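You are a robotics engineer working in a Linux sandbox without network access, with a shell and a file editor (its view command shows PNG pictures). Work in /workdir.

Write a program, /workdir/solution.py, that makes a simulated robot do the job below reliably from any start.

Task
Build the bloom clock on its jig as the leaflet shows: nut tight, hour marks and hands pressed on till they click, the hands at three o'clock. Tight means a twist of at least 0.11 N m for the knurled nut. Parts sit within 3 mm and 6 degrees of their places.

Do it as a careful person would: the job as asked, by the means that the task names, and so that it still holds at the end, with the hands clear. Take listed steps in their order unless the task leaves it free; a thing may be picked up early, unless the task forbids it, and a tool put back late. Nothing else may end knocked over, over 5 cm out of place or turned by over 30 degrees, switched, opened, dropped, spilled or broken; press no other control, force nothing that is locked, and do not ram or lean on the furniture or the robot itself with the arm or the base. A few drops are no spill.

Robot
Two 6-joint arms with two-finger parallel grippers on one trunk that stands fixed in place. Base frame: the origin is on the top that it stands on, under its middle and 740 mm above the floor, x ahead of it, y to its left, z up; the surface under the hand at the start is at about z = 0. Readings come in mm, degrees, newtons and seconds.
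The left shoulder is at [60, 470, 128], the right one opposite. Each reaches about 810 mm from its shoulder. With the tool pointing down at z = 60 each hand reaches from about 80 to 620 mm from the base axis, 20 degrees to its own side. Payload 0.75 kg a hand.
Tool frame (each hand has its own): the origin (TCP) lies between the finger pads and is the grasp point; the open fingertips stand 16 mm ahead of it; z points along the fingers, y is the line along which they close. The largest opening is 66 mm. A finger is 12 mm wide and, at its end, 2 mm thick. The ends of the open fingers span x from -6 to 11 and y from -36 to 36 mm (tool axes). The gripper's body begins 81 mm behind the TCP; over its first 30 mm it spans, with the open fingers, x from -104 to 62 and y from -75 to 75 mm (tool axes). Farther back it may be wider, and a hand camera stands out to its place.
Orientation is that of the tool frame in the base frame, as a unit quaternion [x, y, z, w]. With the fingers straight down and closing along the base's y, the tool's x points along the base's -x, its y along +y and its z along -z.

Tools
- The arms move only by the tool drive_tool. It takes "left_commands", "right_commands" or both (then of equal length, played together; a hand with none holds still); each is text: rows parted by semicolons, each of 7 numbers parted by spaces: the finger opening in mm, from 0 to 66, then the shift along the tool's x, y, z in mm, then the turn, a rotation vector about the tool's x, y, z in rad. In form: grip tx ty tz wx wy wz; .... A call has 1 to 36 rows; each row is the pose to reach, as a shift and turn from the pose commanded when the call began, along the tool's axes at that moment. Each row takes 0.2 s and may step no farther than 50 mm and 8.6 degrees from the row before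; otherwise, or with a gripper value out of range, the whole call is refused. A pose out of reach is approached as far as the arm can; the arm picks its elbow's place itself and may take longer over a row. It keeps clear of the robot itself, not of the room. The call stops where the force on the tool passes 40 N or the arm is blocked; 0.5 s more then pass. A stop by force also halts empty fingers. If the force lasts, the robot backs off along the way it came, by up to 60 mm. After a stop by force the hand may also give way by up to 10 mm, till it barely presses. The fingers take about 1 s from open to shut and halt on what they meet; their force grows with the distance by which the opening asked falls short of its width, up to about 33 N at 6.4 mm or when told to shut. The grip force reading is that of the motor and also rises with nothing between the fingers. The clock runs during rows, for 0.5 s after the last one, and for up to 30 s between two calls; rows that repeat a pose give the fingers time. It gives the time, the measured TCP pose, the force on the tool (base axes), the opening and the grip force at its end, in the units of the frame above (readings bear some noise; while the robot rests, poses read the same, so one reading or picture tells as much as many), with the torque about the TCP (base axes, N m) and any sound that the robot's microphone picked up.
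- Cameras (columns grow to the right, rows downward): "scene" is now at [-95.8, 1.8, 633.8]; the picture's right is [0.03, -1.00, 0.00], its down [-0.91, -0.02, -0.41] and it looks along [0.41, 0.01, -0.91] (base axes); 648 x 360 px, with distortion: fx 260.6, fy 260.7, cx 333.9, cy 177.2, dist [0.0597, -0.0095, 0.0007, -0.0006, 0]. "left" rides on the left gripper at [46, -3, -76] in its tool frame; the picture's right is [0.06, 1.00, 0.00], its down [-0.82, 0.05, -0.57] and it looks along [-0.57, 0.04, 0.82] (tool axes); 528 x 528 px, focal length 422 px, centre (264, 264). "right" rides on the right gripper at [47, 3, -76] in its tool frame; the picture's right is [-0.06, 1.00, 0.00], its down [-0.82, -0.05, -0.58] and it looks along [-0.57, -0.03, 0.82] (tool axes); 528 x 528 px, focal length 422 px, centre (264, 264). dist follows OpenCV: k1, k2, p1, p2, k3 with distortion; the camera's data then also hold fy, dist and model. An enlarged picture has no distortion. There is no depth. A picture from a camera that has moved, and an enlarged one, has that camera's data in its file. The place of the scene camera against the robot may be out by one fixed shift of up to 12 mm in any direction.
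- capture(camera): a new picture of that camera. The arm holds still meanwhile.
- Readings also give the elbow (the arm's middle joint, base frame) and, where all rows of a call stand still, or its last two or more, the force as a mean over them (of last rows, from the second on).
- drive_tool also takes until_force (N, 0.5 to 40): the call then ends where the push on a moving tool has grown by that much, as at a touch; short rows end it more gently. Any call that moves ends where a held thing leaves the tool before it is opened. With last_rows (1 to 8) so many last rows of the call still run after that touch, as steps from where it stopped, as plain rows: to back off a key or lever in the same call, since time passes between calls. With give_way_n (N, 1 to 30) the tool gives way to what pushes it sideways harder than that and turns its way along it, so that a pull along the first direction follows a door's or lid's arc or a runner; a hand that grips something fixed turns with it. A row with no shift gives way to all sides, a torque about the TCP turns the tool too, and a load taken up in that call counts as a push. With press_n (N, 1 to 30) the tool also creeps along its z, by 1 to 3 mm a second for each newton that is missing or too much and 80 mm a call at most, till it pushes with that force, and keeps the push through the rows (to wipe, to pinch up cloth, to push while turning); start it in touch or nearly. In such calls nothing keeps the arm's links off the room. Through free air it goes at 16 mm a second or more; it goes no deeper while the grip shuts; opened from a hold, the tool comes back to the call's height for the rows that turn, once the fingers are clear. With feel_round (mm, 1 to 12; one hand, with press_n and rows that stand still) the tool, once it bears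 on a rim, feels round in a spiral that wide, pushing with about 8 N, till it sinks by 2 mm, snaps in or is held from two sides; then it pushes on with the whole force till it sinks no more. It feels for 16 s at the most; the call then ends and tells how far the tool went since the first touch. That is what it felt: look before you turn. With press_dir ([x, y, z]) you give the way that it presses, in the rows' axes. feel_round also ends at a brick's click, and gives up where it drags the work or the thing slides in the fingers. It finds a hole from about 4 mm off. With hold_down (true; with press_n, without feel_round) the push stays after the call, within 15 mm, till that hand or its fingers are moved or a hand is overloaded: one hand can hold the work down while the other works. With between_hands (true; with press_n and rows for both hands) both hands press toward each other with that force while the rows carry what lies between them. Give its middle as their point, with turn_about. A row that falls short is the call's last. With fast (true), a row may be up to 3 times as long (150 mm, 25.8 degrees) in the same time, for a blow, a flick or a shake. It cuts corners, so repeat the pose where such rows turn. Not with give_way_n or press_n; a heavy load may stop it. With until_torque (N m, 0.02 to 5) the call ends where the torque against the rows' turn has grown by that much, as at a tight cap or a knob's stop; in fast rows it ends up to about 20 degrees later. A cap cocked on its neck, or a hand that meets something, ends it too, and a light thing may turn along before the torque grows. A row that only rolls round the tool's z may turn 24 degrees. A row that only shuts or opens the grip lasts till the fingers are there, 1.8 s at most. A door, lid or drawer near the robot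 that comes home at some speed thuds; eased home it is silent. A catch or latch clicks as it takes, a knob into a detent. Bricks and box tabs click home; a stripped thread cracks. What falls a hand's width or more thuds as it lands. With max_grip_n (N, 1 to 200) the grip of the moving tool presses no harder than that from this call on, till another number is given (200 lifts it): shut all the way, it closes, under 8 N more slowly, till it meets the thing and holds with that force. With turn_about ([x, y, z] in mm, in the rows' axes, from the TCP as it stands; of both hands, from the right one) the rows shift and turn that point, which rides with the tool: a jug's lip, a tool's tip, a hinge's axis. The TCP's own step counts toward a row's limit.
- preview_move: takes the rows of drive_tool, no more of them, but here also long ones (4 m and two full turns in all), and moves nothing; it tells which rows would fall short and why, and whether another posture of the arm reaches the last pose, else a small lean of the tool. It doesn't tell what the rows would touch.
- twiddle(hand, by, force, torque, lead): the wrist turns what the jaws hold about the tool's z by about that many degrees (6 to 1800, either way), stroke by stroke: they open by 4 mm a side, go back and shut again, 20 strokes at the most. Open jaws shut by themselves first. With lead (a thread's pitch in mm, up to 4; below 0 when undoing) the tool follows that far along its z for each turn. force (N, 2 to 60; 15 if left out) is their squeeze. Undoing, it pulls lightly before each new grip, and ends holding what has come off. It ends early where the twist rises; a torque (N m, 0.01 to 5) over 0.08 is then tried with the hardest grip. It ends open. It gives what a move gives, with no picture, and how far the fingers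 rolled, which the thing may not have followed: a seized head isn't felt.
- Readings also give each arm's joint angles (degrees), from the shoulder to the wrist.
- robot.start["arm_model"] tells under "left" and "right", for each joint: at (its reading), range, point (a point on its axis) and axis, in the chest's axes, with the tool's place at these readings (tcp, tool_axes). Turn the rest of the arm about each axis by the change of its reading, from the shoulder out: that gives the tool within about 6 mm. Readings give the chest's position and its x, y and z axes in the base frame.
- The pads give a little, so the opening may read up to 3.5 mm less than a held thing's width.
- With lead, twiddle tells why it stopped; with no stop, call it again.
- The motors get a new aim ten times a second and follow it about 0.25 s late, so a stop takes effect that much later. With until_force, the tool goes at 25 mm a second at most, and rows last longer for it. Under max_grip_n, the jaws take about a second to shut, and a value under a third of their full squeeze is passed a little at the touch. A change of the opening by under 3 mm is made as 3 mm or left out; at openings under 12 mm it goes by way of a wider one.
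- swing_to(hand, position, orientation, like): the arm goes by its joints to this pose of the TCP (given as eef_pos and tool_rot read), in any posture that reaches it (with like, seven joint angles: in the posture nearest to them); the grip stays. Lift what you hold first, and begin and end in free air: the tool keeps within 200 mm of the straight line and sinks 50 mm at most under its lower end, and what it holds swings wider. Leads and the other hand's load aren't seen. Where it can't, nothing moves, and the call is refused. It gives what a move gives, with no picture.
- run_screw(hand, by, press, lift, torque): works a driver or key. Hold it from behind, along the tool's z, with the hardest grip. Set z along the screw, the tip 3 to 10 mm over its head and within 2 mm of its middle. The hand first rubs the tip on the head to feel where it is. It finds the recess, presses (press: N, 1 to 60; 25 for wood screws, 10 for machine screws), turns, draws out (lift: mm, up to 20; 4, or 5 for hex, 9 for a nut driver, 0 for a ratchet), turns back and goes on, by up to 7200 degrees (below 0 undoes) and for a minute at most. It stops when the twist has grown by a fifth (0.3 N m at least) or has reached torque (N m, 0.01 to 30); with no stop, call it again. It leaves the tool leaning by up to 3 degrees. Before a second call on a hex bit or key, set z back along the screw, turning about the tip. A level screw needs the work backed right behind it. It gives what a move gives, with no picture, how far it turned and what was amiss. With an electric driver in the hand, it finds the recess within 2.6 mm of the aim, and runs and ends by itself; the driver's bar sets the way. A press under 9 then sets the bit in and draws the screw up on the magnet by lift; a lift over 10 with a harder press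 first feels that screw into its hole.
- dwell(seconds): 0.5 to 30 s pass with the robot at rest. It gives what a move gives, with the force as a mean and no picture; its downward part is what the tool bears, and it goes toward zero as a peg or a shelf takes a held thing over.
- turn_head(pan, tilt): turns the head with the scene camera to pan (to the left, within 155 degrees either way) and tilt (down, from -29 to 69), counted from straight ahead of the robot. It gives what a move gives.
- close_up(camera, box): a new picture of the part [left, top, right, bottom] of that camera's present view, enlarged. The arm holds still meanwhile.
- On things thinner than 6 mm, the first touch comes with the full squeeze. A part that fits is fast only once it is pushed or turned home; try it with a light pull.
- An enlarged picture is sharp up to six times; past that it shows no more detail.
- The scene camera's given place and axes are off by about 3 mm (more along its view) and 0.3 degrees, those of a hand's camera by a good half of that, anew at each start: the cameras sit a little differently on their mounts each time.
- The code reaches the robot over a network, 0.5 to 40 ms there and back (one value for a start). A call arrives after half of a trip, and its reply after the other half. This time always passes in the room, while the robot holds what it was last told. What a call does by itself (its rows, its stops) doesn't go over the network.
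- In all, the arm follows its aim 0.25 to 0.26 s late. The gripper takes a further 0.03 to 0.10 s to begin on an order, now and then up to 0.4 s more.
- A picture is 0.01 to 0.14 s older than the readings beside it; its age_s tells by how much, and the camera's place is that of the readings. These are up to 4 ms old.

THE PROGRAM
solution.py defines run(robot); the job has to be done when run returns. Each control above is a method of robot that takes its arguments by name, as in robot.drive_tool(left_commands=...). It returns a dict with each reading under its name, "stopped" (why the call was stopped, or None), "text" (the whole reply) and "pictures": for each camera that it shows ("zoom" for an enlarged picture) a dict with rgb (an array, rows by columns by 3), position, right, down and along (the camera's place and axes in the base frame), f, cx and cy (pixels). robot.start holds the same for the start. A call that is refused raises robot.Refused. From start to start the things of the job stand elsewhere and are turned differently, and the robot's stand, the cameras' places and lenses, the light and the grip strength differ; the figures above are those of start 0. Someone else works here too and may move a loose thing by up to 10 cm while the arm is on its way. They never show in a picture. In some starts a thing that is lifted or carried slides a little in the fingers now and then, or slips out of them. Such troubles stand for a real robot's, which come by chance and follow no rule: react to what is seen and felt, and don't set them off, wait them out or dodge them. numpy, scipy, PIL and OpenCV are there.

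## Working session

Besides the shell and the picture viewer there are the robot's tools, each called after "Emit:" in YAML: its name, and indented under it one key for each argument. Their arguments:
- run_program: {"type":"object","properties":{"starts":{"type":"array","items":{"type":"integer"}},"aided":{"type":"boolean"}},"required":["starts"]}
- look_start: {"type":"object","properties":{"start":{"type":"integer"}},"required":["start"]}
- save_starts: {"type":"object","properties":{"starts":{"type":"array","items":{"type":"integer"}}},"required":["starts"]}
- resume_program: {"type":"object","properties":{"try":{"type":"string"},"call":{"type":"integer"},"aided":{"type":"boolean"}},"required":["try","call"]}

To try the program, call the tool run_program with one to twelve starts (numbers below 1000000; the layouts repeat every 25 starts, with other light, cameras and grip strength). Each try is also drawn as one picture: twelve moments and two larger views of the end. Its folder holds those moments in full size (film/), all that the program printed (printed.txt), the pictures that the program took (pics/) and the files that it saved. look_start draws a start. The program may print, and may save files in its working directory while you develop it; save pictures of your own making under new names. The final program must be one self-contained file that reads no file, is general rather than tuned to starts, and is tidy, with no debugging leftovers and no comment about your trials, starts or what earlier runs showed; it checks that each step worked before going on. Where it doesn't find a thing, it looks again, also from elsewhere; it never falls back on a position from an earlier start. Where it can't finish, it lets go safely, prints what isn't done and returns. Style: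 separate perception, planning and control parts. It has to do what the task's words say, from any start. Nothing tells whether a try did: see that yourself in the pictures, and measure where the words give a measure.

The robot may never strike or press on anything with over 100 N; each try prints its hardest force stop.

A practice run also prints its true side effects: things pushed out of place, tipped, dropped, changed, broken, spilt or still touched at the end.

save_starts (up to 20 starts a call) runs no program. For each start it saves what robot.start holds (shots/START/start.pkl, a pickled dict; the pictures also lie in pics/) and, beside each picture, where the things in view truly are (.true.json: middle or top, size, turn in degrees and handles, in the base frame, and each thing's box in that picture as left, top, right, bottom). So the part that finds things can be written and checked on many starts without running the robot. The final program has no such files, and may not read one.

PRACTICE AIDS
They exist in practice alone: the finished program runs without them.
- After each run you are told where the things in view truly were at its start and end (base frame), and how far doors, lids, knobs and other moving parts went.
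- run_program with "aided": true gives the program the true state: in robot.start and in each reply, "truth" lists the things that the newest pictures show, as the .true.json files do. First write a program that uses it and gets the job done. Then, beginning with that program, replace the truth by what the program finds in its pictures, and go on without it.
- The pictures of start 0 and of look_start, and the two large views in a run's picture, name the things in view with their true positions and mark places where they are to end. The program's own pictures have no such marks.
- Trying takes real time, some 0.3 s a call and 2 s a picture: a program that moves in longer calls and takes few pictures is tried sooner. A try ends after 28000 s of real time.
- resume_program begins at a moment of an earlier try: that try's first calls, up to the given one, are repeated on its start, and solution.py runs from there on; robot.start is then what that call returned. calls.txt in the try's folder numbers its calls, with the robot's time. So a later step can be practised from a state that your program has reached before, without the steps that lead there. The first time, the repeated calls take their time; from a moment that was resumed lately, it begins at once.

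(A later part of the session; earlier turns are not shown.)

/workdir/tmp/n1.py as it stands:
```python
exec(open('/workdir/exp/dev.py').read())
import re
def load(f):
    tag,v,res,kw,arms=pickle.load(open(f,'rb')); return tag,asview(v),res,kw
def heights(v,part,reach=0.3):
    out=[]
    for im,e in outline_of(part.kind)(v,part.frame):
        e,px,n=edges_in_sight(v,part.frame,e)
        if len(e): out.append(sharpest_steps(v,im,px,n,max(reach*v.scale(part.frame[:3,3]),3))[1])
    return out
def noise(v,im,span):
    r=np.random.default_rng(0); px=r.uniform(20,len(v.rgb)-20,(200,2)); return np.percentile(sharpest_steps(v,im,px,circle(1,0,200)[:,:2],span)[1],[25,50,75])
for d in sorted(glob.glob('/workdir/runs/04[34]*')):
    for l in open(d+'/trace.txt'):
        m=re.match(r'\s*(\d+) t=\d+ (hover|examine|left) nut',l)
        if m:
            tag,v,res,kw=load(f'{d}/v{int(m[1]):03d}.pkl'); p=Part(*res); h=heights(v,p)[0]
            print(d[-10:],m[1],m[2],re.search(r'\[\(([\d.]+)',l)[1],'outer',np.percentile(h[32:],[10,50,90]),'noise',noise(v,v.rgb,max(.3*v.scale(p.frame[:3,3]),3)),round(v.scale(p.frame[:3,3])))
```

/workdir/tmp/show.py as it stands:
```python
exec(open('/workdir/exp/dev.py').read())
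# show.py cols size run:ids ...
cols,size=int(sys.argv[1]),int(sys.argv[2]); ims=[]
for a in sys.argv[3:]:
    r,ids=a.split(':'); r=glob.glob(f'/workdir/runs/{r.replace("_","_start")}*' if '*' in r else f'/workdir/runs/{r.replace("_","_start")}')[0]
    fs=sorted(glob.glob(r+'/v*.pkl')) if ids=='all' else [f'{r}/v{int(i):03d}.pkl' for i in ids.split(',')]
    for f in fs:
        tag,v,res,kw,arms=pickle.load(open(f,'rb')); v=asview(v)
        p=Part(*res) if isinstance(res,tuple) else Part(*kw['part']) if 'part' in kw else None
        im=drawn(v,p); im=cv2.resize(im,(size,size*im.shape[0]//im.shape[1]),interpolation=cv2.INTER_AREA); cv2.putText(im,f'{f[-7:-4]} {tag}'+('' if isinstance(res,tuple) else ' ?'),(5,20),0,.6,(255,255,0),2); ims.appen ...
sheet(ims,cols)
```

```bash
cd /workdir; cat src/l_plan.py src/l_transfer.py
```

```text
# ======================================================================================
# Planning: postures, ways and looks
# ======================================================================================

# About where a hand's camera is in the tool frame, and the way from there to the fingertips.
EYE = np.mean(list(CAMERA_PLACE.values()), 0)
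SIGHT = unit(np.array([-43.0, 0.0, 89.0]))


def elbow_room(base, joints):
    """How much farther the back of the elbow may go toward the wall."""
    return apply(base, rot_z(joints[0]) @ rot_y(joints[1]) @ (UPPER_ARM * UP))[1] - ELBOW_LEAST_Y


def posture(base, tool):
    """Joint angles for a tool pose, if they lie within the ranges that are used."""
    joints = joints_for(base, tool)
    usable = joints is not None and np.all((joints > JOINT_LOW) & (joints < JOINT_HIGH)) and elbow_room(base, joints) > 0
    return joints if usable else None


def strain(joints):
    """How awkward a posture is."""
    return max(0, 75 - joints[2]) / 8 + (joints[3] / 60) ** 2 + max(0, 45 - joints[4]) / 12 + (joints[5] / 110) ** 2


def by_cost(options, extra):
    """Of (cost, option) pairs, those that are possible, in the order of their cost once extra(option) is added."""
    queue = [(cost, index, False, option) for index, (cost, option) in enumerate(options)]
    heapify(queue)
    while queue and queue[0][0] < np.inf:
        cost, index, whole, option = heappop(queue)
        if whole:
            yield cost, option
        else:
            heappush(queue, (cost + extra(option), index, True, option))


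def cheapest(options):
    return next(options, (np.inf, None))


def park_posture(base):
    """Where an arm waits, out of the scene camera's way."""
    return posture(base, pose(base[:3, 3] * [1, 0.8, 0] + [240, 0, 300], TOOL_DOWN))


def raised(base, joints, height):
    """A posture lifted till the TCP is at least this high, and drawn in or out as far as that needs."""
    tool = tool_pose(base, joints)
    inward = -rot_z(joints[0])[:, 0]
    for pull in sorted(range(-200, 200, 20), key=abs):
        result = posture(base, shifted(tool, max(0, height - tool[2, 3]) * UP + pull * inward))
        if result is not None:
            return result
    return joints


def leg_size(base, start, end):
    """How far the TCP goes and how far the tool turns between two postures, at the quickest rate on the way."""
    tools = [tool_pose(base, joints) for joints in np.linspace(start, end, 5)]
    steps = [inverse(before) @ after for before, after in zip(tools, tools[1:])]
    return (4 * max(np.linalg.norm(step[:3, 3]) for step in steps),
            4 * max(np.linalg.norm(turn_vector(step[:3, :3])) for step in steps))


def gentle_shares(strides):
    """The share of a way that is done after each row, if it is so many full strides long and begins and ends gently."""
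    count = int(strides) + 3
    paces = np.minimum(np.minimum(np.arange(count) + 1, count - np.arange(count)), 3)
    return np.cumsum(paces) / paces.sum()


def plan_slide(base, start, goal, stride):
    """Postures, one for each row, that take the tool straight from one pose to another."""
    step = inverse(start) @ goal
    strides = max(np.linalg.norm(step[:3, 3]) / stride, np.linalg.norm(turn_vector(step[:3, :3])) / 5)
    postures = [joints_for(base, blend(start, goal, share)) for share in gentle_shares(strides)]
    if any(joints is None for joints in postures):
        raise Trouble("a pose is out of reach")
    return postures


def fewest_joints(rates, miss, enough):
    """A change of one or two of the finer joints that makes up for a miss, given how each joint moves the point."""
    best = (np.inf, None)
    for chosen in ([], [0], [4], [3], [0, 4], [3, 4], [0, 3]):
        change = np.zeros(6)
        if chosen:
            change[chosen] = np.linalg.lstsq(rates[chosen].T, miss, rcond=None)[0]
        left = np.linalg.norm(miss - change @ rates)
        effort = np.abs(change) @ np.linalg.norm(rates, axis=1) / max(np.linalg.norm(miss), 1e-3)
        best = min(best, (100 * max(0, left - enough) + len(chosen) + effort + 0.4 * (3 in chosen), change), key=lambda pair: pair[0])
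    return best[1]


def grow_way(free, start, goal, between):
    """A free way, found by growing trees from both its ends toward each other and toward random postures."""
    chance, trees = np.random.default_rng(), [[[start]], [[goal]]]

    def grown(tree, aim):
        branch = min(tree, key=lambda branch: np.linalg.norm(branch[-1] - aim))
        for joints in np.linspace(branch[-1], aim, int(np.linalg.norm(aim - branch[-1]) / 10) + 2)[1:]:
            if not free(branch[-1], joints):
                break
            branch = branch + [joints]
            tree.append(branch)
        return branch

    for turn in range(400):
        aim = chance.dirichlet(np.full(3, 0.3)) @ [start, goal, between] + chance.normal(0, [8, 12, 12, 15, 15, 15])
        one = grown(trees[turn % 2], np.clip(aim, JOINT_LOW, JOINT_HIGH))
        other = grown(trees[1 - turn % 2], one[-1])
        if np.allclose(one[-1], other[-1]):
            return other + one[::-1] if turn % 2 else one + other[::-1]
    raise NoWay("there is no free way")


def plan_way(solids, base, start, goal, opening, held=None, keep=25.0):
    """Postures between which an arm can go straight, as low as it keeps clear. The ends may lie nearer to things."""
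    ends = [(tool_pose(base, joints)[:3, 3], clearance(solids, base, joints, opening, held, keep)) for joints in (start, goal)]
    least_room = min(elbow_room(base, start), 0) - 3

    def free(before, after, growth=0.08):
        length, turn = leg_size(base, before, after)
        for joints in np.linspace(before, after, int(length / 15 + turn / 8) + 2):
            place = tool_pose(base, joints)[:3, 3]
            need = min(keep, *(gap - 1 + growth * np.linalg.norm(place - end) for end, gap in ends))
            if elbow_room(base, joints) < least_room or clearance(solids, base, joints, opening, held, keep) < need:
                return False
        return True

    def drawn_back(joints, distance):
        result = posture(base, backed(tool_pose(base, joints), distance))
        return joints if result is None else result

    for growth, (first, last) in product((0.15, 0.03), product((0, 45), repeat=2)):
        out, back = drawn_back(start, first), drawn_back(goal, last)
        for middle, height in product(([], [park_posture(base)]), (0, 60, 100, 130, 170, 230, 300)):
            way = [start, out, raised(base, out, height), *middle, raised(base, back, height), back, goal]
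            way = way[:1] + [after for before, after in zip(way, way[1:]) if np.abs(after - before).max() > 1e-3]
            if all(free(before, after, growth) for before, after in zip(way, way[1:])):
                return way[1:]
    way, kept = grow_way(free, start, goal, park_posture(base)), [0]
    while kept[-1] < len(way) - 1:
        kept.append(next(index for index in range(len(way) - 1, kept[-1], -1) if index == kept[-1] + 1 or free(way[kept[-1]], way[index])))
    return [way[index] for index in kept[1:]]


def looking(target, distance, turn):
    """The tool pose with this turn whose camera has a point in line with the fingertips."""
    return pose(target - turn @ (EYE + distance * SIGHT), turn)


def in_sight(solids, eye, point, radius):
    """Whether a ball round a point can be seen, but for what is right next to it."""
    span = np.linalg.norm(eye - point)
    steps = np.arange(2 * radius + 6, span, 4.0)
    line = point + steps[:, None] * (eye - point) / span
    return all(np.all(solid.distance(line) > radius * (1 - steps / span)) for solid in solids)


def merged(bench, found, eye):
    """The loose parts, from those found in a new picture and those known before; a tipped nut may not show in one."""
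    solids, parts = bench.solids(bench.loose), list(found)
    for old in bench.loose:
        near = [new for new in parts if same_part(new, old)]
        hidden = not in_sight(solids, eye, middle_of(old) + 3 * UP, 0) or not in_sight(solids, eye + [0, 0, -40], middle_of(old), 0)
        if near and bench.is_examined(old) or hidden or old.kind == "nut" and tilt_of(old.frame) > 15:
            parts = [new for new in parts if not any(new is other for other in near)] + [old]
    return parts


def plan_looks(solids, base, target, distance, opening, avoid=(), best_pitch=0):
    """Tool poses, with their costs, from which the hand's camera sees a point, from other sides than those to be avoided."""
    def hindrance(tool):
        free = in_sight(solids, apply(tool, EYE), target, 8) and clearance(solids, base, posture(base, tool), opening) > 15
        return 0 if free else np.inf

    options = []
    for yaw, pitch in product(range(-165, 181, 15), (0, -15, 15, -30, 30)):
        tool = looking(target, distance, tool_turn(yaw, pitch))
        joints = posture(base, tool)
        if joints is not None and all(angle_between(tool[:3, :3] @ SIGHT, sight) > 20 for sight in avoid):
            options.append((strain(joints) + abs(pitch - best_pitch) / 20, tool))
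    return by_cost(options, hindrance)


def plan_face_looks(solids, base, face, count, keep):
    """Postures from which a hand's camera sees the face, as unlike each other as may be; an easy one comes first."""
    options, outward = [], heading(face[:3, 3] - base[:3, 3])
    for distance, bearing, slant, roll in product((230, 330, 450, 600), (-50, -20, 0, 20, 50), (10, 30, 45, 57), (-100, -45, 0, 45, 100)):
        turn = tool_turn(outward + bearing + roll)
        turn = swing_onto(turn @ SIGHT, rot_z(outward + bearing) @ rot_y(-slant) @ -UP) @ turn
        joints = posture(base, looking(face[:3, 3], distance, turn))
        if joints is not None and joints[1] > -25 and clearance(solids, base, joints, WIDE_OPEN, None, keep + 1) > keep:
            options.append((strain(joints) + abs(distance - 330) / 50 + slant / 30, joints))
    chosen = [joints for _, joints in sorted(options, key=lambda option: option[0])[:1]]
    while 0 < len(chosen) < min(count, len(options)):
        chosen.append(max((joints for _, joints in options),
                          key=lambda joints: min(np.linalg.norm((joints - other) * [2, 2, 2, 1, 1.5, 0.6]) for other in chosen)))
    return chosen[:1] + sorted(chosen[1:], key=lambda joints: joints[5])


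# ======================================================================================
# Planning: grasps and transfers
# ======================================================================================

# How a part is to be taken: the tool's pose in the part's frame, and the fingers' opening on the way in.
Grasp = namedtuple("Grasp", "tool opening")
HOVER = 28.0
RELEASE = 8.0
# The ways in which a hand can lean to tip a part over.
TIPPINGS = [tool_turn(0, pitch) @ rot_x(roll) for pitch in range(-42, 50, 7) for roll in (-42, -33, 0, 33, 42)]


def round_corners(part):
    """Points on the edges of a part's round pieces."""
    return apply(part.frame, np.concatenate(bodies_of(part.kind)[:len(PIECES[part.kind])]))


def width_of(held):
    """How wide a part in the tool frame is between the fingers."""
    return np.ptp(round_corners(held)[:, 1])


def squared(held):
    """A round part in the tool frame, turned about its axis so that its y lies across the fingers."""
    if held.kind not in ROUND:
        return held
    return Part(held.kind, held.frame @ pose(rotation=rot_z(heading(held.frame[1]) - 90)))


def spins_of(frame):
    """The turns about a levelled frame's axis at which the fingers close about level."""
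    return range(0, 360, 15) if abs(frame[2, 2]) > 0.8 else (0, 180)


def equivalents(kind, frame):
    """The frames in which a part would sit the same."""
    spins = spins_of(frame) if kind in ROUND else range(0, 360, 90 if kind == "movement" else 360)
    return [frame @ pose(rotation=rot_z(spin)) for spin in spins]


def tool_on(kind, spin, pitch):
    """The tool's pose in a part's frame, with the fingertips as far down its sides as they may be."""
    grip, turn, slant = GRIPS[kind], tool_turn(spin, pitch), wrap(pitch, 180)
    if abs(slant) > 62:
        return pose(grip.middle * UP - turn @ (FINGERTIPS - 2 * UP), turn)
    aside = -2.6 if kind == "nut" and pitch == 0 else np.clip(-slant / 22, -2, 2)
    beyond = grip.middle - grip.lowest - (5 - abs(aside)) * abs(np.sin(np.radians(slant)))
    return pose((grip.middle + beyond * np.sign(turn[2, 2])) * UP - turn @ (FINGERTIPS + [aside, 0, 0]), turn)


def approach(tool):
    """The poses by which a hand comes to a grasp and leaves it."""
    return [backed(tool, distance) for distance in (0, 10, HOVER)] + [shifted(tool, HOVER * UP)]


def hover_over(tool, rise):
    """A pose this much higher, and shifted so that the hand's camera sees past what it holds."""
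    sight = tool[:3, :3] @ SIGHT
    away = unit(tool[:3, 0] * [-1, -1, 0])
    return shifted(tool, rise * UP + 21 * sight[2] ** 2 * away * (1 if sight @ away > -0.1 else -1))


def pose_cost(base, tool):
    """How awkward a tool pose is; infinite if it can't be had."""
    lean = angle_between(tool[:3, 2], -UP)
    joints = posture(base, tool) if lean < 61 else None
    return np.inf if joints is None else strain(joints) + (lean / 25) ** 2


def sight_cost(kind, spin):
    """A clock hand is best held with its blade aslant toward the camera, where it shows and hides nothing."""
    aslant = abs(wrap(spin))
    return 0 if kind not in BLADE_LENGTH or 105 <= aslant <= 150 else 2 if aslant in (0, 90) else np.inf


def room_cost(solids, base, tools, opening):
    """How cramped the first of some poses is; infinite if the hand can't be at each of them."""
    postures = [posture(base, tool) for tool in (shifted(tools[0], 5 * UP), *tools)]
    if any(joints is None for joints in postures) or any(clearance(solids, base, joints, opening + 2, None, 1) < 0.5 for joints in postures[1:]):
        return np.inf
    return 4 - clearance(solids, base, postures[0], opening + 12, None, 4)


def plan_seating(solids, base, held, seats, slack=0.0):
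    """Of the seats, listed with a cost each, the best one for a part that is held so, and its whole cost."""
    back = inverse(held.frame)

    def room(seat):
        tool = shifted(seat @ back, slack * UP)
        tools = [tool, backed(tool, HOVER / 2), backed(tool, HOVER), hover_over(tool, 20 + GATES[held.kind][0][0])]
        return room_cost(solids, base, tools, width_of(held) + RELEASE)

    options = [(cost + pose_cost(base, frame @ back), frame) for cost, seat in seats for frame in equivalents(held.kind, seat)]
    return cheapest(by_cost(options, room))


def plan_grasps(solids, base, part, seats, final=True):
    """Ways to take a part, with their costs, so that it can be brought to one of the seats, final ones or not."""
    kind, frame = part
    steep = kind in MARKS and (tilt_of(frame) > 15 or any(tilt_of(seat) > 15 for _, seat in seats))
    pitches = range(-175, 181, 5) if steep else {sense * pitch for pitch in (0, 10, 18, 25, 32, 39, 46) for sense in (-1, 1)}
    seatings = {}

    def rest_of_cost(option):
        spin, pitch, opening = option
        key = (pitch, 0 if kind in ROUND else spin)
        if key not in seatings:
            seatings[key] = plan_seating(solids, base, Part(kind, inverse(tool_on(kind, key[1], pitch))), seats)[0]
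        if seatings[key] == np.inf:
            return np.inf
        return seatings[key] + room_cost(solids, base, approach(frame @ tool_on(kind, spin, pitch)), opening)

    poses = [(pose_cost(base, frame @ tool_on(kind, spin, pitch)) + (sight_cost(kind, spin) if final else 0), spin, pitch)
             for spin in spins_of(frame) for pitch in pitches]
    options = [(cost + extra, (spin, pitch, GRIPS[kind].width + gap)) for cost, spin, pitch in poses for gap, extra in ((12, 0), (6, 2))]
    return ((cost, Grasp(tool_on(kind, spin, pitch), opening)) for cost, (spin, pitch, opening) in by_cost(options, rest_of_cost))


def upset(part):
    """How far a part that is let go so is from coming to stand upright."""
    fall = middle_of(part)[2] - corners_of(part)[:, 2].min()
    return tilt_of(part.frame) / 3 + fall / 2 + 20 * part.frame[2, 0] ** 4 * (part.kind in BLADE_LENGTH)


def plan_rough_grasps(solids, base, part):
    """Any holds on a part for which there is room, with their costs; those by which it can be tipped upright come first."""
    corners, options = round_corners(part), []
    for yaw, pitch in product(range(0, 360, 10), (0, -15, 15, -30, 30, -41, 41, 48)):
        turn = tool_turn(yaw, pitch)
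        across = (corners - middle_of(part)) @ turn[:, 1]
        tips = middle_of(part) + turn[:, 1] * (across.max() + across.min()) / 2
        tips[2] = corners[:, 2].min() + 0.3 * np.ptp(corners[:, 2]) + 4 * abs(np.sin(np.radians(pitch)))
        askew = abs(wrap(angle_between(turn[:, 1], part.frame[:3, 2]), 90))
        cost = askew / 2 + min(upset(Part(part.kind, pose(rotation=tipping @ turn.T) @ part.frame)) for tipping in TIPPINGS)
        for aside, gap in product((0, -2.5, 2.5, -4.5, 4.5), (9, 4.5)):
            tool = pose(tips - turn @ (FINGERTIPS + [aside, 0, 0]), turn)
            options.append((cost + pose_cost(base, tool) + abs(aside) - gap / 3, Grasp(inverse(part.frame) @ tool, np.ptp(across) + gap)))
    solids = solids + part_solids(part)[len(PIECES[part.kind]):]
    return by_cost(options, lambda grasp: room_cost(solids, base, approach(part.frame @ grasp.tool), grasp.opening))


def plan_tap(solids, base, top, opening):
    """The tool pose that sets the corners of both fingertips on a point."""
    tools = [pose(top - turn @ FINGER_CORNER, turn) for turn in (tool_turn(yaw, 8) for yaw in range(0, 360, 15))]
    options = [(pose_cost(base, tool), tool) for tool in tools]
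    _, tool = cheapest(by_cost(options, lambda tool: room_cost(solids, base, approach(tool), opening)))
    if tool is None:
        raise Trouble("there is no room to press from above")
    return tool


def free_spots(things, eye, count):
    """Places on the table, well apart, that are roomy, handy for the right arm and in the scene camera's sight."""
    points = np.array(list(product(range(130, 471, 20), range(-430, 31, 20), [10.0])))
    points = points[np.linalg.norm((points - SHOULDER["right"])[:, :2], axis=1) > 250]
    room = np.min([thing.distance(points) for thing in things], 0)
    worth = np.minimum(room, 110) - 0.15 * np.abs(np.linalg.norm((points - SHOULDER["right"])[:, :2], axis=1) - 340)
    spots = []
    for index in np.argsort(-worth):
        apart = all(flat_distance(points[index], spot) > 90 for spot in spots)
        if len(spots) < count and apart and room[index] > 35 and in_sight(things, eye, points[index], 8):
            spots.append(points[index] * [1, 1, 0])
    if not spots:
        raise Trouble("there is no free spot on the table")
    return spots


def ways_to_lay(kind, turns, height, things, eye):
    """A part with each of some turns, this high over each free spot of the table where it has room."""
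    parts = [resting(kind, spot, height, turn) for spot in free_spots(things, eye, 3) for turn in turns]
    points = np.concatenate([part_balls(part)[:, :3] for part in parts])
    gaps = np.min([thing.distance(points) for thing in things], 0).reshape(len(parts), -1).min(1)
    return [part for part, gap in zip(parts, gaps) if gap > 10]


def ways_to_rest(kind, things, eye):
    """Ways to lay a part on the table so that it stays."""
    turns = [rot_z(way) for way in range(0, 360, 45 if kind in BLADE_LENGTH else 360)]
    return ways_to_lay(kind, turns + [rot_z(way) @ rot_y(90) for way in range(0, 360, 45) if kind in MARKS], 0, things, eye)


def ways_to_tip(held, things, eye):
    """Ways to let go of a part, as it is held, just over the table."""
    turns = [rot_z(way) @ tipping @ held.frame[:3, :3] for way in range(0, 360, 45) for tipping in TIPPINGS]
    return ways_to_lay(held.kind, turns, 1.5, things, eye)


def plan_stopovers(bench, eye, base, kind, seats, without=()):
    """Those of them from which an arm can take the part on to one of the seats, with a cost each."""
    solids = bench.solids(without)
    stops = [(cheapest(plan_grasps(solids, base, part, seats))[0], part.frame) for part in ways_to_rest(kind, bench.things(without), eye)]
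    return [(cost, frame) for cost, frame in stops if cost < np.inf]
```

```bash
cd /workdir; cat src/m_arm.py src/p_rig.py
```

```text
# ======================================================================================
# Control: one arm
# ======================================================================================

class Link:
    """Passes calls on to the robot, and counts the clicks that it hears."""

    def __init__(self, robot):
        self.robot, self.start, self.clicks = robot, robot.start, 0

    def call(self, name, **arguments):
        try:
            reply = getattr(self.robot, name)(**arguments)
        except self.robot.Refused as refusal:
            raise Trouble(f"the robot refused a call: {refusal}") from None
        self.clicks += any("heard" in line and ("snap" in line or "click" in line) for line in reply["text"].splitlines())
        return reply


class Arm:
    """Drives one arm in true coordinates, allowing for its joints' offsets, sag, friction and softness."""

    STIFFNESS = np.array([2.9, 4.6, 6.0, 0.95, 2.15, 0.25])  # N m for each degree that a joint trails its aim
    SAG = np.array([0, 1.67, 0.81, 4.25, 1.17, 0])  # degrees for each metre of lever
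    FRICTION = np.array([0.13, 0.41, 0.39, 0.15, 0.21, 0.14])  # degrees that a moving joint trails by
    LOAD_FRICTION = np.array([0, 0.84, 0, 0, 0, 0])  # and so many more for each metre of lever

    def __init__(self, link, side):
        self.link, self.side = link, side
        self.stated_base = self.base = pose(SHOULDER[side])
        self.offsets = np.zeros(6)
        self.take(link.start)
        self.aim = self.read.copy()
        self.grip = WIDE_OPEN
        self.sticking = np.zeros((2, 6))  # degrees by which each joint has turned out to stick beyond that, either way

    def take(self, reply):
        self.reply = reply
        self.stated = pose(reply[self.side + "_eef_pos"], Rotation.from_quat(reply[self.side + "_tool_rot"]).as_matrix())
        self.read = joints_for(self.stated_base, self.stated)
        self.opening = reply[self.side + "_opening"]

    @property
    def joints(self):
        return self.read + self.offsets

    @property
    def tool(self):
        return tool_pose(self.base, self.joints)

    def aim_for(self, joints, sense=0):
        """The aim that holds true joint angles, or that just brings each joint there in a sense (-1, 0 or 1)."""
        lever = levers(self.base, joints)
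        return joints - self.offsets - self.SAG * lever + sense * (self.FRICTION + self.LOAD_FRICTION * np.abs(lever))

    def bias_for(self, joints, point, force):
        """What has to be added to the aim, in a posture, for a point of the tool frame to push with a force."""
        return joint_torques(self.base, joints, apply(tool_pose(self.base, joints), point), force) / self.STIFFNESS

    def rates(self, point):
        """How a point that rides with the hand moves for a degree of each joint, one row for each."""
        points, axes = joint_axes(self.base, self.joints)
        return np.radians(np.cross(axes, point - points))

    def rows(self, aims):
        back, rows = inverse(tool_pose(self.stated_base, self.aim)), []
        for aim in aims:
            step = back @ tool_pose(self.stated_base, aim)
            rows.append(" ".join(f"{value:.6f}" for value in (self.grip, *step[:3, 3], *np.radians(turn_vector(step[:3, :3])))))
        return "; ".join(rows)

    def reaches(self, tool):
        """Whether the robot lets the hand come to a pose, with a little to spare; it may not, near the arm's own base."""
        if flat_distance(tool[:3, 3], self.base[:3, 3]) > 260:
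            return True
        joints = joints_for(self.base, shifted(tool, 3 * unit((self.base - tool)[:3, 3] * [1, 1, 0]) - 2 * UP))
        aims = [*np.linspace(self.aim, self.aim_for(raised(self.base, joints, 200)), 6), self.aim_for(joints)]
        return f" {len(aims)} (row" not in self.link.call("preview_move", **{self.side + "_commands": self.rows(aims)})["text"]

    def drive(self, aims, **options):
        drive_together({self: aims}, **options)

    def rest(self):
        """Makes the place where the arm is its aim, whatever it was told before."""
        self.aim = self.aim_for(self.joints)
        goal = tool_pose(self.stated_base, self.aim)
        self.take(self.link.call("swing_to", hand=self.side, position=goal[:3, 3].tolist(),
                                 orientation=Rotation.from_matrix(goal[:3, :3]).as_quat().tolist(),
                                 like=np.insert(self.aim * JOINT_SENSE[self.side], 2, 0).tolist()))

    def aims_through(self, postures, start=None):
        """Aims that bring the arm through postures, one for each row, and leave it at ease in the last."""
        steps = np.diff([self.joints if start is None else start, *postures], axis=0)
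        aims = [self.aim_for(joints, np.clip(step / 0.01, -1, 1)) for joints, step in zip(postures, steps)]
        return aims + aims[-1:] + [self.aim_for(postures[-1])]

    def follow(self, way, stride=42.0):
        """Goes by its joints through some postures, starting and stopping gently at each."""
        postures = []
        for start, end in zip([self.joints, *way], way):
            length, turn = leg_size(self.base, start, end)
            postures += [start + share * (end - start) for share in gentle_shares(max(length / stride, turn / 7.0))]
        self.drive(self.aims_through(postures))

    def slide(self, goal, stride=8.0):
        """Takes the tool straight to a pose."""
        self.drive(self.aims_through(plan_slide(self.base, self.tool, goal, stride)))

    def jog(self, change, point):
        """Turns some joints by a little and keeps the others still; learns from where a point of the tool frame gets to."""
        before, sense = apply(self.tool, point), np.sign(change)
        goal, turned = self.joints + change, np.flatnonzero(change)
        entries = (sense[turned] > 0).astype(int), turned
        urge = np.zeros(6)
        urge[turned] = sense[turned] * self.sticking[entries]
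        self.drive([self.aim_for(goal, sense) + urge] * 2 + [self.aim_for(goal) + urge / 2])
        rates = self.rates(before)[turned]
        lacking = change[turned] - np.linalg.lstsq(rates.T, apply(self.tool, point) - before, rcond=None)[0]
        self.sticking[entries] = np.clip(self.sticking[entries] + 0.6 * sense[turned] * lacking, -0.1, 0.35)

    def settle(self, point, target, within, short, way=None):
        """Brings a point of the tool frame onto a line through a target, and between two distances short of it.

        Unless another way is given, the line is that along which the shoulder alone moves the point.
        """
        middle, slack = np.mean(short), np.ptp(short) / 2
        for attempt in range(18):
            here = apply(self.tool, point)
            rates = self.rates(here)
            line = unit(rates[1] if way is None else way)
            along = (target - here) @ line - middle
            aside = target - here - (along + middle) * line
            ease = 1 + max(0, attempt - 5) / 10
            along *= abs(along) > slack * ease
            if np.linalg.norm(aside) < within * ease and not along:
                return
            if attempt == 8:
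                self.rest()
                continue
            change = np.array([0, along / (rates[1] @ line), 0, 0, 0, 0])
            rates -= np.outer(rates @ line, line)
            self.jog(change + fewest_joints(rates, aside - change @ rates, 0.7 * within), point)
        raise Trouble("an arm does not come to rest where it should")

    def sink(self, depth):
        """Lowers the hand by the shoulder alone; it bears on what it meets with about 1 N for each mm that is left."""
        aims = [self.bearing_down(share * depth) for share in gentle_shares(depth / 3)]
        self.drive(aims + aims[-1:])

    def shake(self, radius):
        """Takes the hand twice round a small level circle while it bears down lightly."""
        fine = np.array([1, 0, 0, 1, 1, 0])
        turns = circle(radius, 0, 8)[:, :2] @ np.linalg.pinv(self.rates(self.tool[:3, 3])[:, :2] * fine[:, None])
        urge = self.FRICTION * np.clip((turns - np.roll(turns, 1, 0)) / 0.01, -1, 1)
        self.drive(list(self.bearing_down(1.5) + turns + urge) * 2 + [self.bearing_down(1.5)])

    def bearing_down(self, depth):
        """The aim at which the hand follows by so many mm if what it bears on gives way."""
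        shoulder = np.eye(6)[1]
        return self.aim_for(self.joints - depth / self.rates(self.tool[:3, 3])[1, 2] * shoulder, shoulder)

    def relax(self):
        self.drive([self.aim_for(self.joints)])

    def push(self, point, force, depth):
        """Pushes down with a point of the tool frame, ever harder up to a force, and eases off."""
        base, bias = self.bearing_down(depth), self.bias_for(self.joints, point, -force * UP)
        self.drive([base + share * bias for share in (0.2, 0.4, 0.6, 0.8, 1, 1, 1, 0.5, 0)])
        trace("push", None, None, force=force, F=self.reply[self.side + "_wrist_force"], p=apply(self.tool, point))

    def roll_to(self, angle, **options):
        """Rolls the hand about its own axis, to an angle of the last joint."""
        count = int(abs(angle - self.aim[5]) / (12 if options else 22)) + 1
        self.drive([np.r_[self.aim[:5], value] for value in np.linspace(self.aim[5], angle, count + 1)[1:]], **options)

    def twist(self, torque):
        """Rolls on by small steps till the hand twists this hard; gives the hardest twist that it felt."""
        felt = 0.0
        for _ in range(40):
            self.drive([self.aim + max(torque - felt, 0.08) / self.STIFFNESS[5] * np.eye(6)[5]] * 3)
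            felt = max(felt, -np.dot(self.reply[self.side + "_ft_torque"], self.tool[:3, 2]))
            trace("twist", None, None, q=self.joints[5], tq=self.reply[self.side + "_ft_torque"])
            if felt >= torque:
                break
        return felt

    def set_grip(self, opening, squeeze=200):
        self.grip = opening
        self.drive([self.aim] * 2, max_grip_n=squeeze)


def short_steps(aims):
    """The same aims for each arm, with more between them wherever a row would be too long."""
    lines = {arm: np.array([arm.aim, *rows]) for arm, rows in aims.items()}
    sizes = []
    for arm, line in lines.items():
        tools = [tool_pose(arm.stated_base, aim) for aim in line]
        steps = [inverse(before) @ after for before, after in zip(tools, tools[1:])]
        turns = np.where(np.abs(np.diff(line[:, :5], axis=0)).max(1) < 1e-9, 23.0, 8.2)
        sizes.append([max(np.linalg.norm(step[:3, 3]) / 48, np.linalg.norm(turn_vector(step[:3, :3])) / most) for step, most in zip(steps, turns)])
    counts = np.max(sizes, 0).astype(int) + 1
    return {arm: [aim for before, after, count in zip(line, line[1:], counts) for aim in np.linspace(before, after, count + 1)[1:]]
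            for arm, line in lines.items()}


def drive_together(aims, **options):
    """Sends joint aims, one for each row, to one arm or to both."""
    aims = short_steps(aims)
    link, count = next((arm.link, len(rows)) for arm, rows in aims.items())
    for first in range(0, count, 36):
        parts = {arm: rows[first:first + 36] for arm, rows in aims.items()}
        reply = link.call("drive_tool", **{arm.side + "_commands": arm.rows(rows) for arm, rows in parts.items()}, **options)
        for arm, rows in parts.items():
            arm.take(reply)
            arm.aim = np.array(rows[-1])
        if reply["stopped"] or "out of reach" in reply["text"]:
            for arm in aims:
                arm.rest()
        if reply["stopped"]:
            raise Stopped(f"an arm was stopped: {reply['stopped']}")


# ======================================================================================
# Control: arms and cameras together
# ======================================================================================

class Rig:
    """The robot with what it knows of itself and of the bench."""

    def __init__(self, robot):
        self.link = Link(robot)
        self.arms = {side: Arm(self.link, side) for side in SHOULDER}
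        self.calibration = Calibration({side: arm.stated[:3, :3].T @ stated_frame(robot.start["pictures"][side])[:3, :3]
                                        for side, arm in self.arms.items()})
        self.cameras = Cameras(self.link, self.arms, self.calibration)
        self.bench = Bench()

    def travel(self, arm, goal, held=None, keep=25.0):
        """Takes an arm to a posture, round all that is known to stand on the bench."""
        if goal is None:
            raise Trouble("a pose is out of reach")
        way = plan_way(self.bench.solids(), arm.base, arm.joints, goal, max(arm.opening, arm.grip), held, keep)
        if way:
            arm.follow(way)

    def park(self, arm):
        if np.abs(arm.joints - park_posture(arm.base)).max() > 8:
            self.travel(arm, park_posture(arm.base))

    def make_way(self, arm=None):
        """Parks each arm but this one."""
        for other in self.arms.values():
            if other is not arm:
                self.park(other)

    def set_up(self):
        """Finds out where the fixed things stand and how the arms and cameras truly sit."""
        self.calibration.forget()
        self.adopt_calibration()
        for arm in self.arms.values():
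            arm.rest()
            self.park(arm)
            self.sight_fingertips(arm)
        self.link.call("turn_head", pan=-17, tilt=56)
        self.calibrate_scene()
        if self.bench.face_rest is None:
            self.bench.face_rest = pose(self.bench.face[:3, 3] * [1, 1, 0])
        self.survey_fixtures()
        for arm in self.arms.values():
            self.calibrate(arm, 8)
        if flat_distance(self.locate_face()[1][:3, 3], self.bench.face[:3, 3]) > 2:
            raise Trouble("the face has been moved")
        self.survey_fixtures()

    def survey_fixtures(self):
        view, bench = self.cameras.survey(), self.bench
        bench.leaflet, bench.jig = find_leaflet(view), find_jig(view)
        if bench.leaflet is None or bench.jig is None:
            raise Trouble("the jig or the leaflet is not to be seen")
        bench.board = find_board(view, bench.jig)
        bench.loose = find_parts(view, bench)

    def survey(self):
        """Looks over the bench anew; parts that were seen closely, or that are hidden now, are kept in mind."""
        self.make_way()
        view, bench = self.cameras.survey(), self.bench
        board = find_board(view, bench.jig)
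        bench.board = bench.board if board is None else board
        bench.loose = merged(bench, find_parts(view, bench), view.eye)
        trace("survey", None, None, n=[sum(part.kind == kind for part in bench.loose) for kind in PIECES], board=board if board is None else [*board[:2, 3], heading(board[:3, 0])])

    def adopt_calibration(self):
        for side, arm in self.arms.items():
            arm.base, arm.offsets = self.calibration.bases[side], self.calibration.offsets[side]

    def calibrate_scene(self, levels=(FACE_THICKNESS, FACE_REST_TOP + FACE_THICKNESS)):
        """Shows the face to the scene camera; its painted side lies at one of these heights."""
        view, face = self.locate_face()
        self.calibration.add_face(face, min(levels, key=lambda level: abs(level - face[2, 3])))
        self.add_sighting("scene", view.stated, inverse(view.frame) @ face)

    def add_sighting(self, camera, stated, seen):
        self.calibration.add_sighting(camera, stated, seen)
        self.calibration.solve()
        self.adopt_calibration()
        self.bench.face = self.calibration.faces[-1]

    def find_face(self):
        self.make_way()
        self.bench.face = self.locate_face()[1]

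    def locate_face(self):
        """A picture of the scene camera, and the face's pose in it."""
        for height in (FACE_REST_TOP + FACE_THICKNESS, FACE_THICKNESS):
            middle = spot_face(self.cameras.whole("scene"), [280, 0, height], 300)
            if middle is not None:
                view, guess = self.cameras.close("scene", middle, 115), pose(middle)
                variants = face_variants(view, guess, np.arange(-45, 45, 1.5), scales=(0.97, 1, 1.03))
                face = fit_face(view, search_face(view, guess, 20, variants))
                face = face if face is None else face_upright(view, face)
                if face is not None:
                    return view, face
        raise Trouble("the face is not to be seen")

    def sight_fingertips(self, arm):
        views = [self.cameras.close(arm.side, apply(arm.tool, FINGERTIPS + [0, side * arm.opening / 2, 0]), 16) for side in (-1, 1)]
        for view in views:
            view.covers = []
        tool, share, _ = fit_outline(views, partial(finger_outline, arm.opening), arm.tool, (3, 3, 3, 0, 0, 0), (4, 2.5, 1.2, 0.6, 0.3))
        if share > 0.7:
            self.calibration.add_fingertips(arm.side, apply(inverse(views[0].frame) @ tool, FINGERTIPS))

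    def calibrate(self, arm, count):
        """Shows the face to a hand's camera from several postures, keeping well clear while little is known."""
        known = sum(sighting.camera == arm.side for sighting in self.calibration.sightings)
        for joints in plan_face_looks(self.bench.solids(), arm.base, self.bench.face, count, 65 if known < 3 else 35):
            with suppress(Trouble):
                self.travel(arm, joints, keep=50 if known < 3 else 30)
                known += self.sight_face(arm, known < 2)
        self.park(arm)
        if known < 4:
            raise Trouble(f"the {arm.side} hand's camera does not make out the face")

    def sight_face(self, arm, rough):
        guess = self.bench.face
        view = self.cameras.close(arm.side, guess[:3, 3], 150 if rough else 110)
        middle = spot_face(view, guess[:3, 3], 100)
        if middle is None:
            return False
        turn = swing_onto(guess[:3, 3] - view.eye, middle - view.eye)
        guess = pose(view.eye + turn @ (guess[:3, 3] - view.eye), turn @ guess[:3, :3])
        variants = face_variants(view, guess, np.arange(-9, 9.1, 1.5), (-6, -3, 0, 3, 6), np.arange(0.88, 1.13, 0.03))
        face = fit_face(view, search_face(view, guess, 15, variants))
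        if face is not None:
            self.add_sighting(arm.side, arm.read, inverse(view.frame) @ face)
        return face is not None
```

```bash
cd /workdir; cat tmp/f1.py; cat exp/dev.py; cat exp/trace.py; cat exp/main.py; python3 tmp/show.py 5 330 045_3:124,125 045_7:106,107,112
```

```text
exec(open('/workdir/tmp/n1.py').read().split('for d in')[0])
ims=[]
for a in sys.argv[1:]:
    r,i=a.split(':'); d=f'runs/{r.replace("_","_start")}'; L=[load(f'{d}/v{int(i)+k:03d}.pkl') for k in (0,1)]; vs=[l[1] for l in L]; p=Part(*L[0][3]['part'])
    t=time.time(); k,f=measure_fallen(vs,p); print(a,k,f.frame[:3,3],'tilt',round(tilt_of(f.frame)),round(f.share,2),f'{time.time()-t:.0f}s',[(float(s),kk,tt) for s,kk,tt in LOG[:16:2]],round(angle_between(*[v.eye-f.frame[:3,3] for v in vs])),flush=True)
    ims+=[cv2.resize(drawn(v,Part(k,f.frame)),(270,270),interpolation=cv2.INTER_AREA) for v in vs]
sheet(ims,6)
import glob,json,pickle,os,sys,time
for _f in sorted(glob.glob('/workdir/src/*.py')): exec(compile(open(_f).read(),_f,'exec'))
np.set_printoptions(precision=2, suppress=True, linewidth=200)
LOG=[]
def trace(*a,**k): pass
def loadpic(f):
    c=json.load(open(f[:-4]+'.json')); c={k:(np.array(v) if isinstance(v,list) else v) for k,v in c.items()}
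    c['rgb']=cv2.imread(f)[:,:,::-1].copy(); return c
def gam(i,g=1.5): return (255*(np.clip(i,0,255)/255.)**(1/g)).astype(np.uint8)
def sheet(ims,cols,out='/workdir/tmp/a.png'):
    H=max(i.shape[0] for i in ims); W=max(i.shape[1] for i in ims); n=(len(ims)+cols-1)//cols
    S=np.zeros((n*H,cols*W,3),np.uint8)
    for k,i in enumerate(ims): S[k//cols*H:k//cols*H+i.shape[0],k%cols*W:k%cols*W+i.shape[1]]=i if i.ndim==3 else i[...,None]
    cv2.imwrite(out,S[:,:,::-1])
def dots(im,px,col=(0,255,0),r=1):
    for p in np.reshape(px,(-1,2)):
        if np.all(np.abs(p)<5000): cv2.circle(im,tuple(int(v) for v in np.round((p-.5)*16)),int(r*16),col,-1,cv2.LINE_AA,4)
def lastrun(start): return sorted(glob.glob(f'/workdir/runs/*_start{start}'))[-1]
def asview(d):
    v=View.__new__(View); v.covers=[]; v.__dict__.update(d); v.channels={}; v.rgb=v.rgb.astype(np.float32); v.covers=[c if c.shape[1]==4 else ConvexHull(c).equations for c in v.covers]; return v
def fit_dims(views,model,x0,reaches,prior=None,show=None):
    """model(x,k,view)->list of (image, frame, edges); edges must keep their count"""
    x=np.array(x0,float)
    for reach in reaches:
        obs=[]
        for k,v in enumerate(views):
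            for j,(im,fr,e) in enumerate(model(x,k,v)):
                f,n,h=measure_edges(v,im,fr,e,reach); obs.append((k,j,f,n/v.scale(apply(fr,e[0,0])),h>8))
        def res(x):
            M={k:model(x,k,v) for k,v in enumerate(views)}
            r=np.concatenate([((views[k].project(apply(M[k][j][1],M[k][j][2][:,0]))-f)*n).sum(1)[ok] for k,j,f,n,ok in obs])/(reach/8)
            return np.r_[r,(x-x0)/(prior if prior is not None else 100)]
        r=least_squares(res,x,loss='cauchy',max_nfev=15); x=r.x
    if show is not None:
        ims=[]
        for k,v in enumerate(views):
            im=gam(v.rgb,1.3).copy()
            for _,fr,e in model(x,k,v): dots(im,v.project(apply(fr,e[:,0])),(0,0,255),1)
            ims.append(im)
        show.extend(ims)
    return x,np.median(np.abs(r.fun))*reach/8
def seg(a,b,n=10):
    a,b=np.array(a,float),np.array(b,float); t=(np.arange(n)+1.)/(n+1)
    return np.stack([a+t[:,None]*(b-a),np.tile(unit(b-a),(n,1))],1)
def drawn(v,part,outline=None,g=1.3):
    im=gam(v.rgb,g).copy()
    if part is not None:
        fr=part.frame if outline is None else part
        for _,e in (outline or outline_of(part.kind))(v,fr):
            if len(e): dots(im,edges_in_sight(v,fr,e)[1],(0,0,255),2)
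    return im
def measure_edges(v,im,fr,e,reach):
    pts=apply(fr,e[:,0]); px=v.project(pts); al=unit(v.project(pts+.01*e[:,1]@fr[:3,:3].T)-px); n=al[:,::-1]*[-1,1]
    f,h=sharpest_steps(v,im,px,n,max(reach*v.scale(pts.mean(0)),3)); return f,n,np.where(v.shows(px,3)&~v.hidden(pts),h,-1)
def _fancy(x,memo):
    if isinstance(x,tuple) and x and isinstance(x[0],str) and x[0][:1]=='@':
        if x[2] not in memo: memo[x[2]]=globals()[x[0][1:]](*[_fancy(v,memo) for v in x[1]])
        return memo[x[2]]
    if isinstance(x,list): return [_fancy(v,memo) for v in x]
    if isinstance(x,dict): return {k:_fancy(v,memo) for k,v in x.items()}
    return x
def loadck(run,name):
    for f in glob.glob(f'/workdir/ckpt/{run.replace("_","_start")}_*.pkl'):
        ck=pickle.load(open(f,'rb'))
        if ck['name']==name:
            S=_fancy(ck['state'],{}); B=Bench(); B.__dict__.update(S['bench']); return B,S


import pickle,time,os,glob
np.set_printoptions(precision=2, suppress=True, linewidth=200)
_T=[]; _R=[None]; LOG=[]
def small(v):
    d=dict(v.__dict__); d['rgb']=np.clip(d['rgb'],0,255).astype(np.uint8); d['channels']={}; return d
def now():
    return max(a.reply['time'] for a in _R[0].arms.values()) if _R[0] else 0
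def trace(tag,view,result,**kw):
    n=len(_T); _T.append(tag); txt=f'{n:3d} t={now():.0f} {tag}'
    kw={k:(tuple(v) if isinstance(v,Part) else v) for k,v in kw.items()}
    if isinstance(result,Part):
        txt+=f' {result.kind} {result.frame[:3,3]} tilt {angle_between(result.frame[:3,2],UP):.1f} {LOG}'
        if 'part' in kw: d=inverse(kw['part'][1])@result.frame; txt+=f' d={result.frame[:3,3]-kw["part"][1][:3,3]} {turn_vector(d[:3,:3])}'
    elif view is not None and 'part' in kw: txt+=f' NONE {kw["part"][0]} {kw["part"][1][:3,3]} {LOG}'
    txt+=''.join(f' {k}={np.round(np.array(v,float),2) if not isinstance(v,str) else v}' for k,v in kw.items() if k!='part' and np.size(v)<13)
    open('trace.txt','a').write(txt.replace('np.float64','')+'\n')
    if view is not None:
        pickle.dump((tag,small(view),tuple(result) if isinstance(result,Part) else result,kw,{s:(a.tool,a.opening) for s,a in _R[0].arms.items()}),open(f'v{n:03d}.pkl','wb'))
_drive=drive_together
def drive_together(aims,**o):
    try: _drive(aims,**o)
    finally:
        for self,rows in aims.items():
            r=self.reply; extra=[l for l in r['text'].split('\n') if not l.startswith(('left','right','time','chest','head')) or 'out of reach' in l]
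            P_,A_=joint_axes(self.stated_base,self.read); F_=np.array(r[self.side+'_wrist_force']); tau=-((np.cross(self.stated[:3,3]-P_,F_)/1000+r[self.side+'_ft_torque'])*A_).sum(1)
            open('tau.txt','a').write(' '.join(f'{x:.3f}' for x in (r['time'],self.side=='right',*tau,*(self.aim-self.aim_for(self.joints)),*self.joints))+'\n')
            open('drive.txt','a').write(f"{r['time']:.1f} {self.side[0]} n={len(rows)} {self.tool[:3,3]} q={self.joints.round(1)} F={np.array(r[self.side+'_wrist_force'])} op={self.opening} gf={r[self.side+'_grasp_force']} {r['stopped'] or ''} {extra or ''}\n")
_settle=Arm.settle
def _slog(self,point,target,within,*a,**k):
    t=self.reply['time']; ok=False
    try: _settle(self,point,target,within,*a,**k); ok=True
    finally: trace('settle',None,None,ok=ok,secs=self.reply['time']-t,miss=target-apply(self.tool,point))
Arm.settle=_slog
class _Proxy:
    def __init__(s,robot): s._r=robot; s.start=robot.start; s.Refused=robot.Refused; s.calls=0; s.last_time=0; s.timed_call=0
    def __getattr__(s,name):
        f=getattr(s._r,name)
        def call(*a,**k):
            s.calls+=1; r=f(*a,**k)
            if 'time' in r: s.last_time=r['time']; s.timed_call=s.calls
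            return r
        return call
def _plain(x):
    if isinstance(x,tuple) and hasattr(x,'_fields'): return ('@'+type(x).__name__,[_plain(v) for v in x],id(x))
    if isinstance(x,list): return [_plain(v) for v in x]
    if isinstance(x,dict): return {k:_plain(v) for k,v in x.items()}
    return x
def _fancy(x,memo):
    if isinstance(x,tuple) and x and isinstance(x[0],str) and x[0][:1]=='@':
        if x[2] not in memo: memo[x[2]]=globals()[x[0][1:]](*[_fancy(v,memo) for v in x[1]])
        return memo[x[2]]
    if isinstance(x,list): return [_fancy(v,memo) for v in x]
    if isinstance(x,dict): return {k:_fancy(v,memo) for k,v in x.items()}
    return x
def _holders(rig): return dict(cal=rig.calibration,bench=rig.bench,cams=rig.cameras,rig=rig,**rig.arms,**getattr(rig,'extra',{}))
def checkpoint(name):
    rig=_R[0]; rob=rig.link.robot; ok=(np.ndarray,list,dict,tuple,float,int,str,bool,type(None))
    r=rob.dwell(seconds=0.5)
    state={k:{n:_plain(v) for n,v in o.__dict__.items() if isinstance(v,ok) and n not in('arms','extra')} for k,o in _holders(rig).items()}
    run=os.path.basename(os.getcwd())
    pickle.dump(dict(name=name,start=dict(rob.start),calls=rob.calls,time=r['time'],n=len(_T),state=state),open(f'/workdir/ckpt/{run}_{rob.calls}_{r["time"]:.1f}.pkl','wb'))
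    open('trace.txt','a').write(f'== checkpoint {name} call {rob.calls} t={r["time"]:.1f}\n')
def begin(robot,make=None):
    rob=_Proxy(robot); t=robot.start['time']; ck=None
    if t>1:
        s=os.getcwd().split('_')[-1]; s=[p for p in os.path.basename(os.getcwd()).split('_') if p.startswith('start')][0]
        fs=sorted(glob.glob(f'/workdir/ckpt/*_{s}_*.pkl'),key=lambda f:abs(float(f[:-4].split('_')[-1])-t))
        ck=pickle.load(open(fs[0],'rb')); rob.start=ck['start']; rob.calls=ck['calls']; _T.extend([0]*ck['n']); print('resumed',fs[0],t)
    rig=(make or Rig)(rob); _R[0]=rig
    if ck:
        memo={}
        for k,o in _holders(rig).items(): o.__dict__.update(_fancy(ck['state'].get(k,{}),memo))
        for a in rig.arms.values(): a.take(robot.start)
    return rig,ck and ck['name']

def run(robot):
    import traceback
    try: job(robot)
    except Exception: open('trace.txt','a').write(traceback.format_exc()); print('EXC')
def make(robot):
    J=Job(robot); J.rig.extra=dict(hand=J.hand,lefthand=J.supply.hands[1],pair=J.pair,job=J); return J.rig
def why(t):
    import traceback
    return str(t) if isinstance(t,Trouble) else 'Error '+traceback.format_exc()
def job(robot):
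    rig,stage=begin(robot,make); J=rig.extra['job']; steps=J.steps(); names=[n for n,_ in steps]
    at=0 if stage is None else names.index(stage)+1
    for name,step in steps[at:]:
        if name in SKIP: continue
        if not carried_out(J,name,step):
            print('FAILED at',name); trace('FAILED',None,None)
            if not GO_ON: return
        if name==STOP: break
    rig.make_way(); print('done')
SKIP=[]; STOP=None; GO_ON=False
_print=print
def print(*a):
    if a and ': ' not in str(a[0]): _print(*a)
```

View /workdir/tmp/a.png

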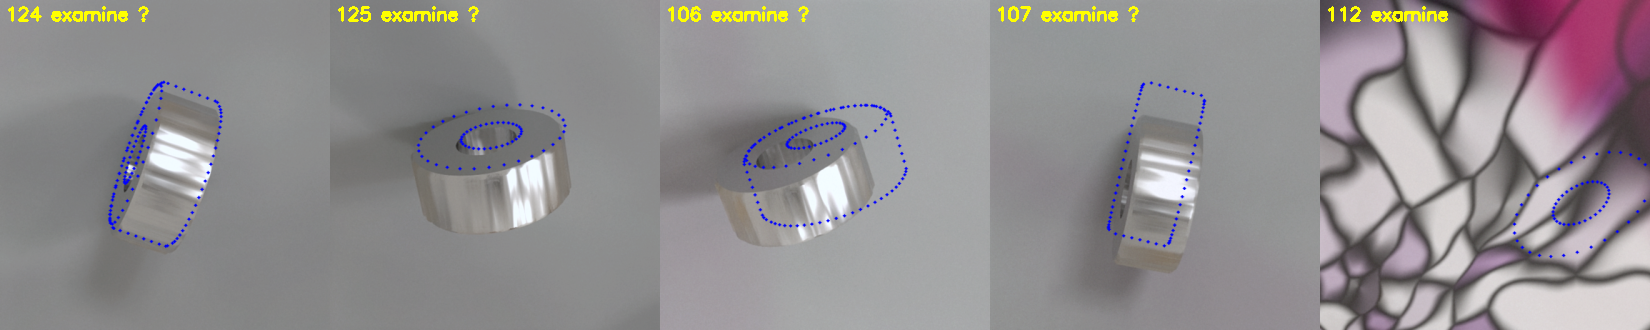

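```bash
cd /workdir; python3 tmp/f1.py 045_3:124 045_7:106 045_7:111 045_7:121; grep -n "" runs/045_start7/trace.txt | sed -n 108,122p | cut -c1-220
```

```text
045_3:124 nut [ 389.71 -432.9     6.7 ] tilt 43 0.0 3s [(0.0, 'nu', 43), (0.0, 'nu', 148), (0.0, 'nu', 132), (0.0, 'nu', 76), (0.0, 'nu', 66), (0.0, 'nu', 118), (0.0, 'nu', 59), (0.0, 'nu', 119)] 24
045_7:106 nut [ 154.31 -145.72   20.08] tilt 97 0.29 4s [(0.0, 'nu', 57), (0.0, 'nu', 84), (0.29, 'nu', 97), (0.0, 'nu', 110), (0.0, 'nu', 36), (0.0, 'nu', 131), (0.0, 'nu', 138), (0.0, 'nu', 60)] 26
045_7:111 nut [ 327.65 -145.45   73.16] tilt 81 0.75 3s [(0.0, 'nu', 78), (0.0, 'nu', 106), (0.0, 'nu', 89), (0.61, 'nu', 77), (0.41, 'nu', 103), (0.36, 'nu', 65), (0.29, 'nu', 105), (0.34, 'nu', 112)] 25
045_7:121 nut [ 355.82 -154.63   58.66] tilt 73 0.71 3s [(0.34, 'nu', 121), (0.71, 'nu', 100), (0.6, 'nu', 32), (0.0, 'nu', 152), (0.0, 'nu', 107), (0.44, 'nu', 108), (0.71, 'nu', 70), (0.0, 'nu', 85)] 23
108:102 t=534 gripped opening=20.5 off=[0.15 0.1  0.12]
109:103 t=536 aside p=[ 249.84 -177.46    9.  ] axis=[ 0.  0. -1.]
110:104 t=543 held nut [ 149.91 -165.05   52.37] tilt 97.0 [0.99, 0.99, 0.99] d=[-0.19  0.17 -0.07] [ 0.06 -0.11  0.  ]
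111:105 t=556 survey n=[9. 3. 0. 1. 1. 1. 0.] board=[ 401.83 -333.96   -0.02]
112:106 t=561 examine NONE nut [ 150.17 -146.97   11.89] [(0.0, 'nu', 0), (0.0, 'nu', 180), ('free', 0.0, 0.0, (4.0))]
113:107 t=564 examine NONE nut [ 150.17 -146.97   11.89] [((0.0), 'nu', 55), ((0.0), 'nu', 109), ((0.0), 'nu', 83), ((0.0), 'nu', 97), ((0.28), 'nu', 97), ((0.0), 'nu', 109), ((0.0), 'nu', 58), ((0.0), 'nu', 131), ((0.0)
114:108 t=571 search at=[ 150. -200.] n=0.0
115:109 t=576 search at=[ 330. -200.] n=0.0
116:110 t=584 search at=[ 480. -200.] n=1.0
117:111 t=590 examine NONE nut [ 347.29 -153.21   65.  ] [(0.0, 'nu', 0), (0.0, 'nu', 180), ('free', 0.0, 0.69, (-6.6))]
118:112 t=593 examine nut [ 327.65 -145.49   73.28] tilt 81.5 [((0.0), 'nu', 78), ((0.34), 'nu', 121), ((0.0), 'nu', 104), ((0.66), 'nu', 55), ((0.31), 'nu', 71), ((0.0), 'nu', 88), ((0.68), 'nu', 76), ((0.71), 'nu', 73)
119:113 t=603 hover nut [ 329.31 -143.25   73.28] tilt 83.4 [(0.72, 'nu', 83)] d=[1.65 2.25 0.  ] [-1.51  1.84  0.  ] lean=49.67 pitch=32.0
120:114 t=611 settle ok=1.0 secs=5.6 miss=[-0.38  0.01 -0.45]
121:115 t=612 gripped opening=0.0 off=[ 0.1   0.11 -0.43]
122:116 t=614 TROUBLE why=the nut is not between the fingers
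```

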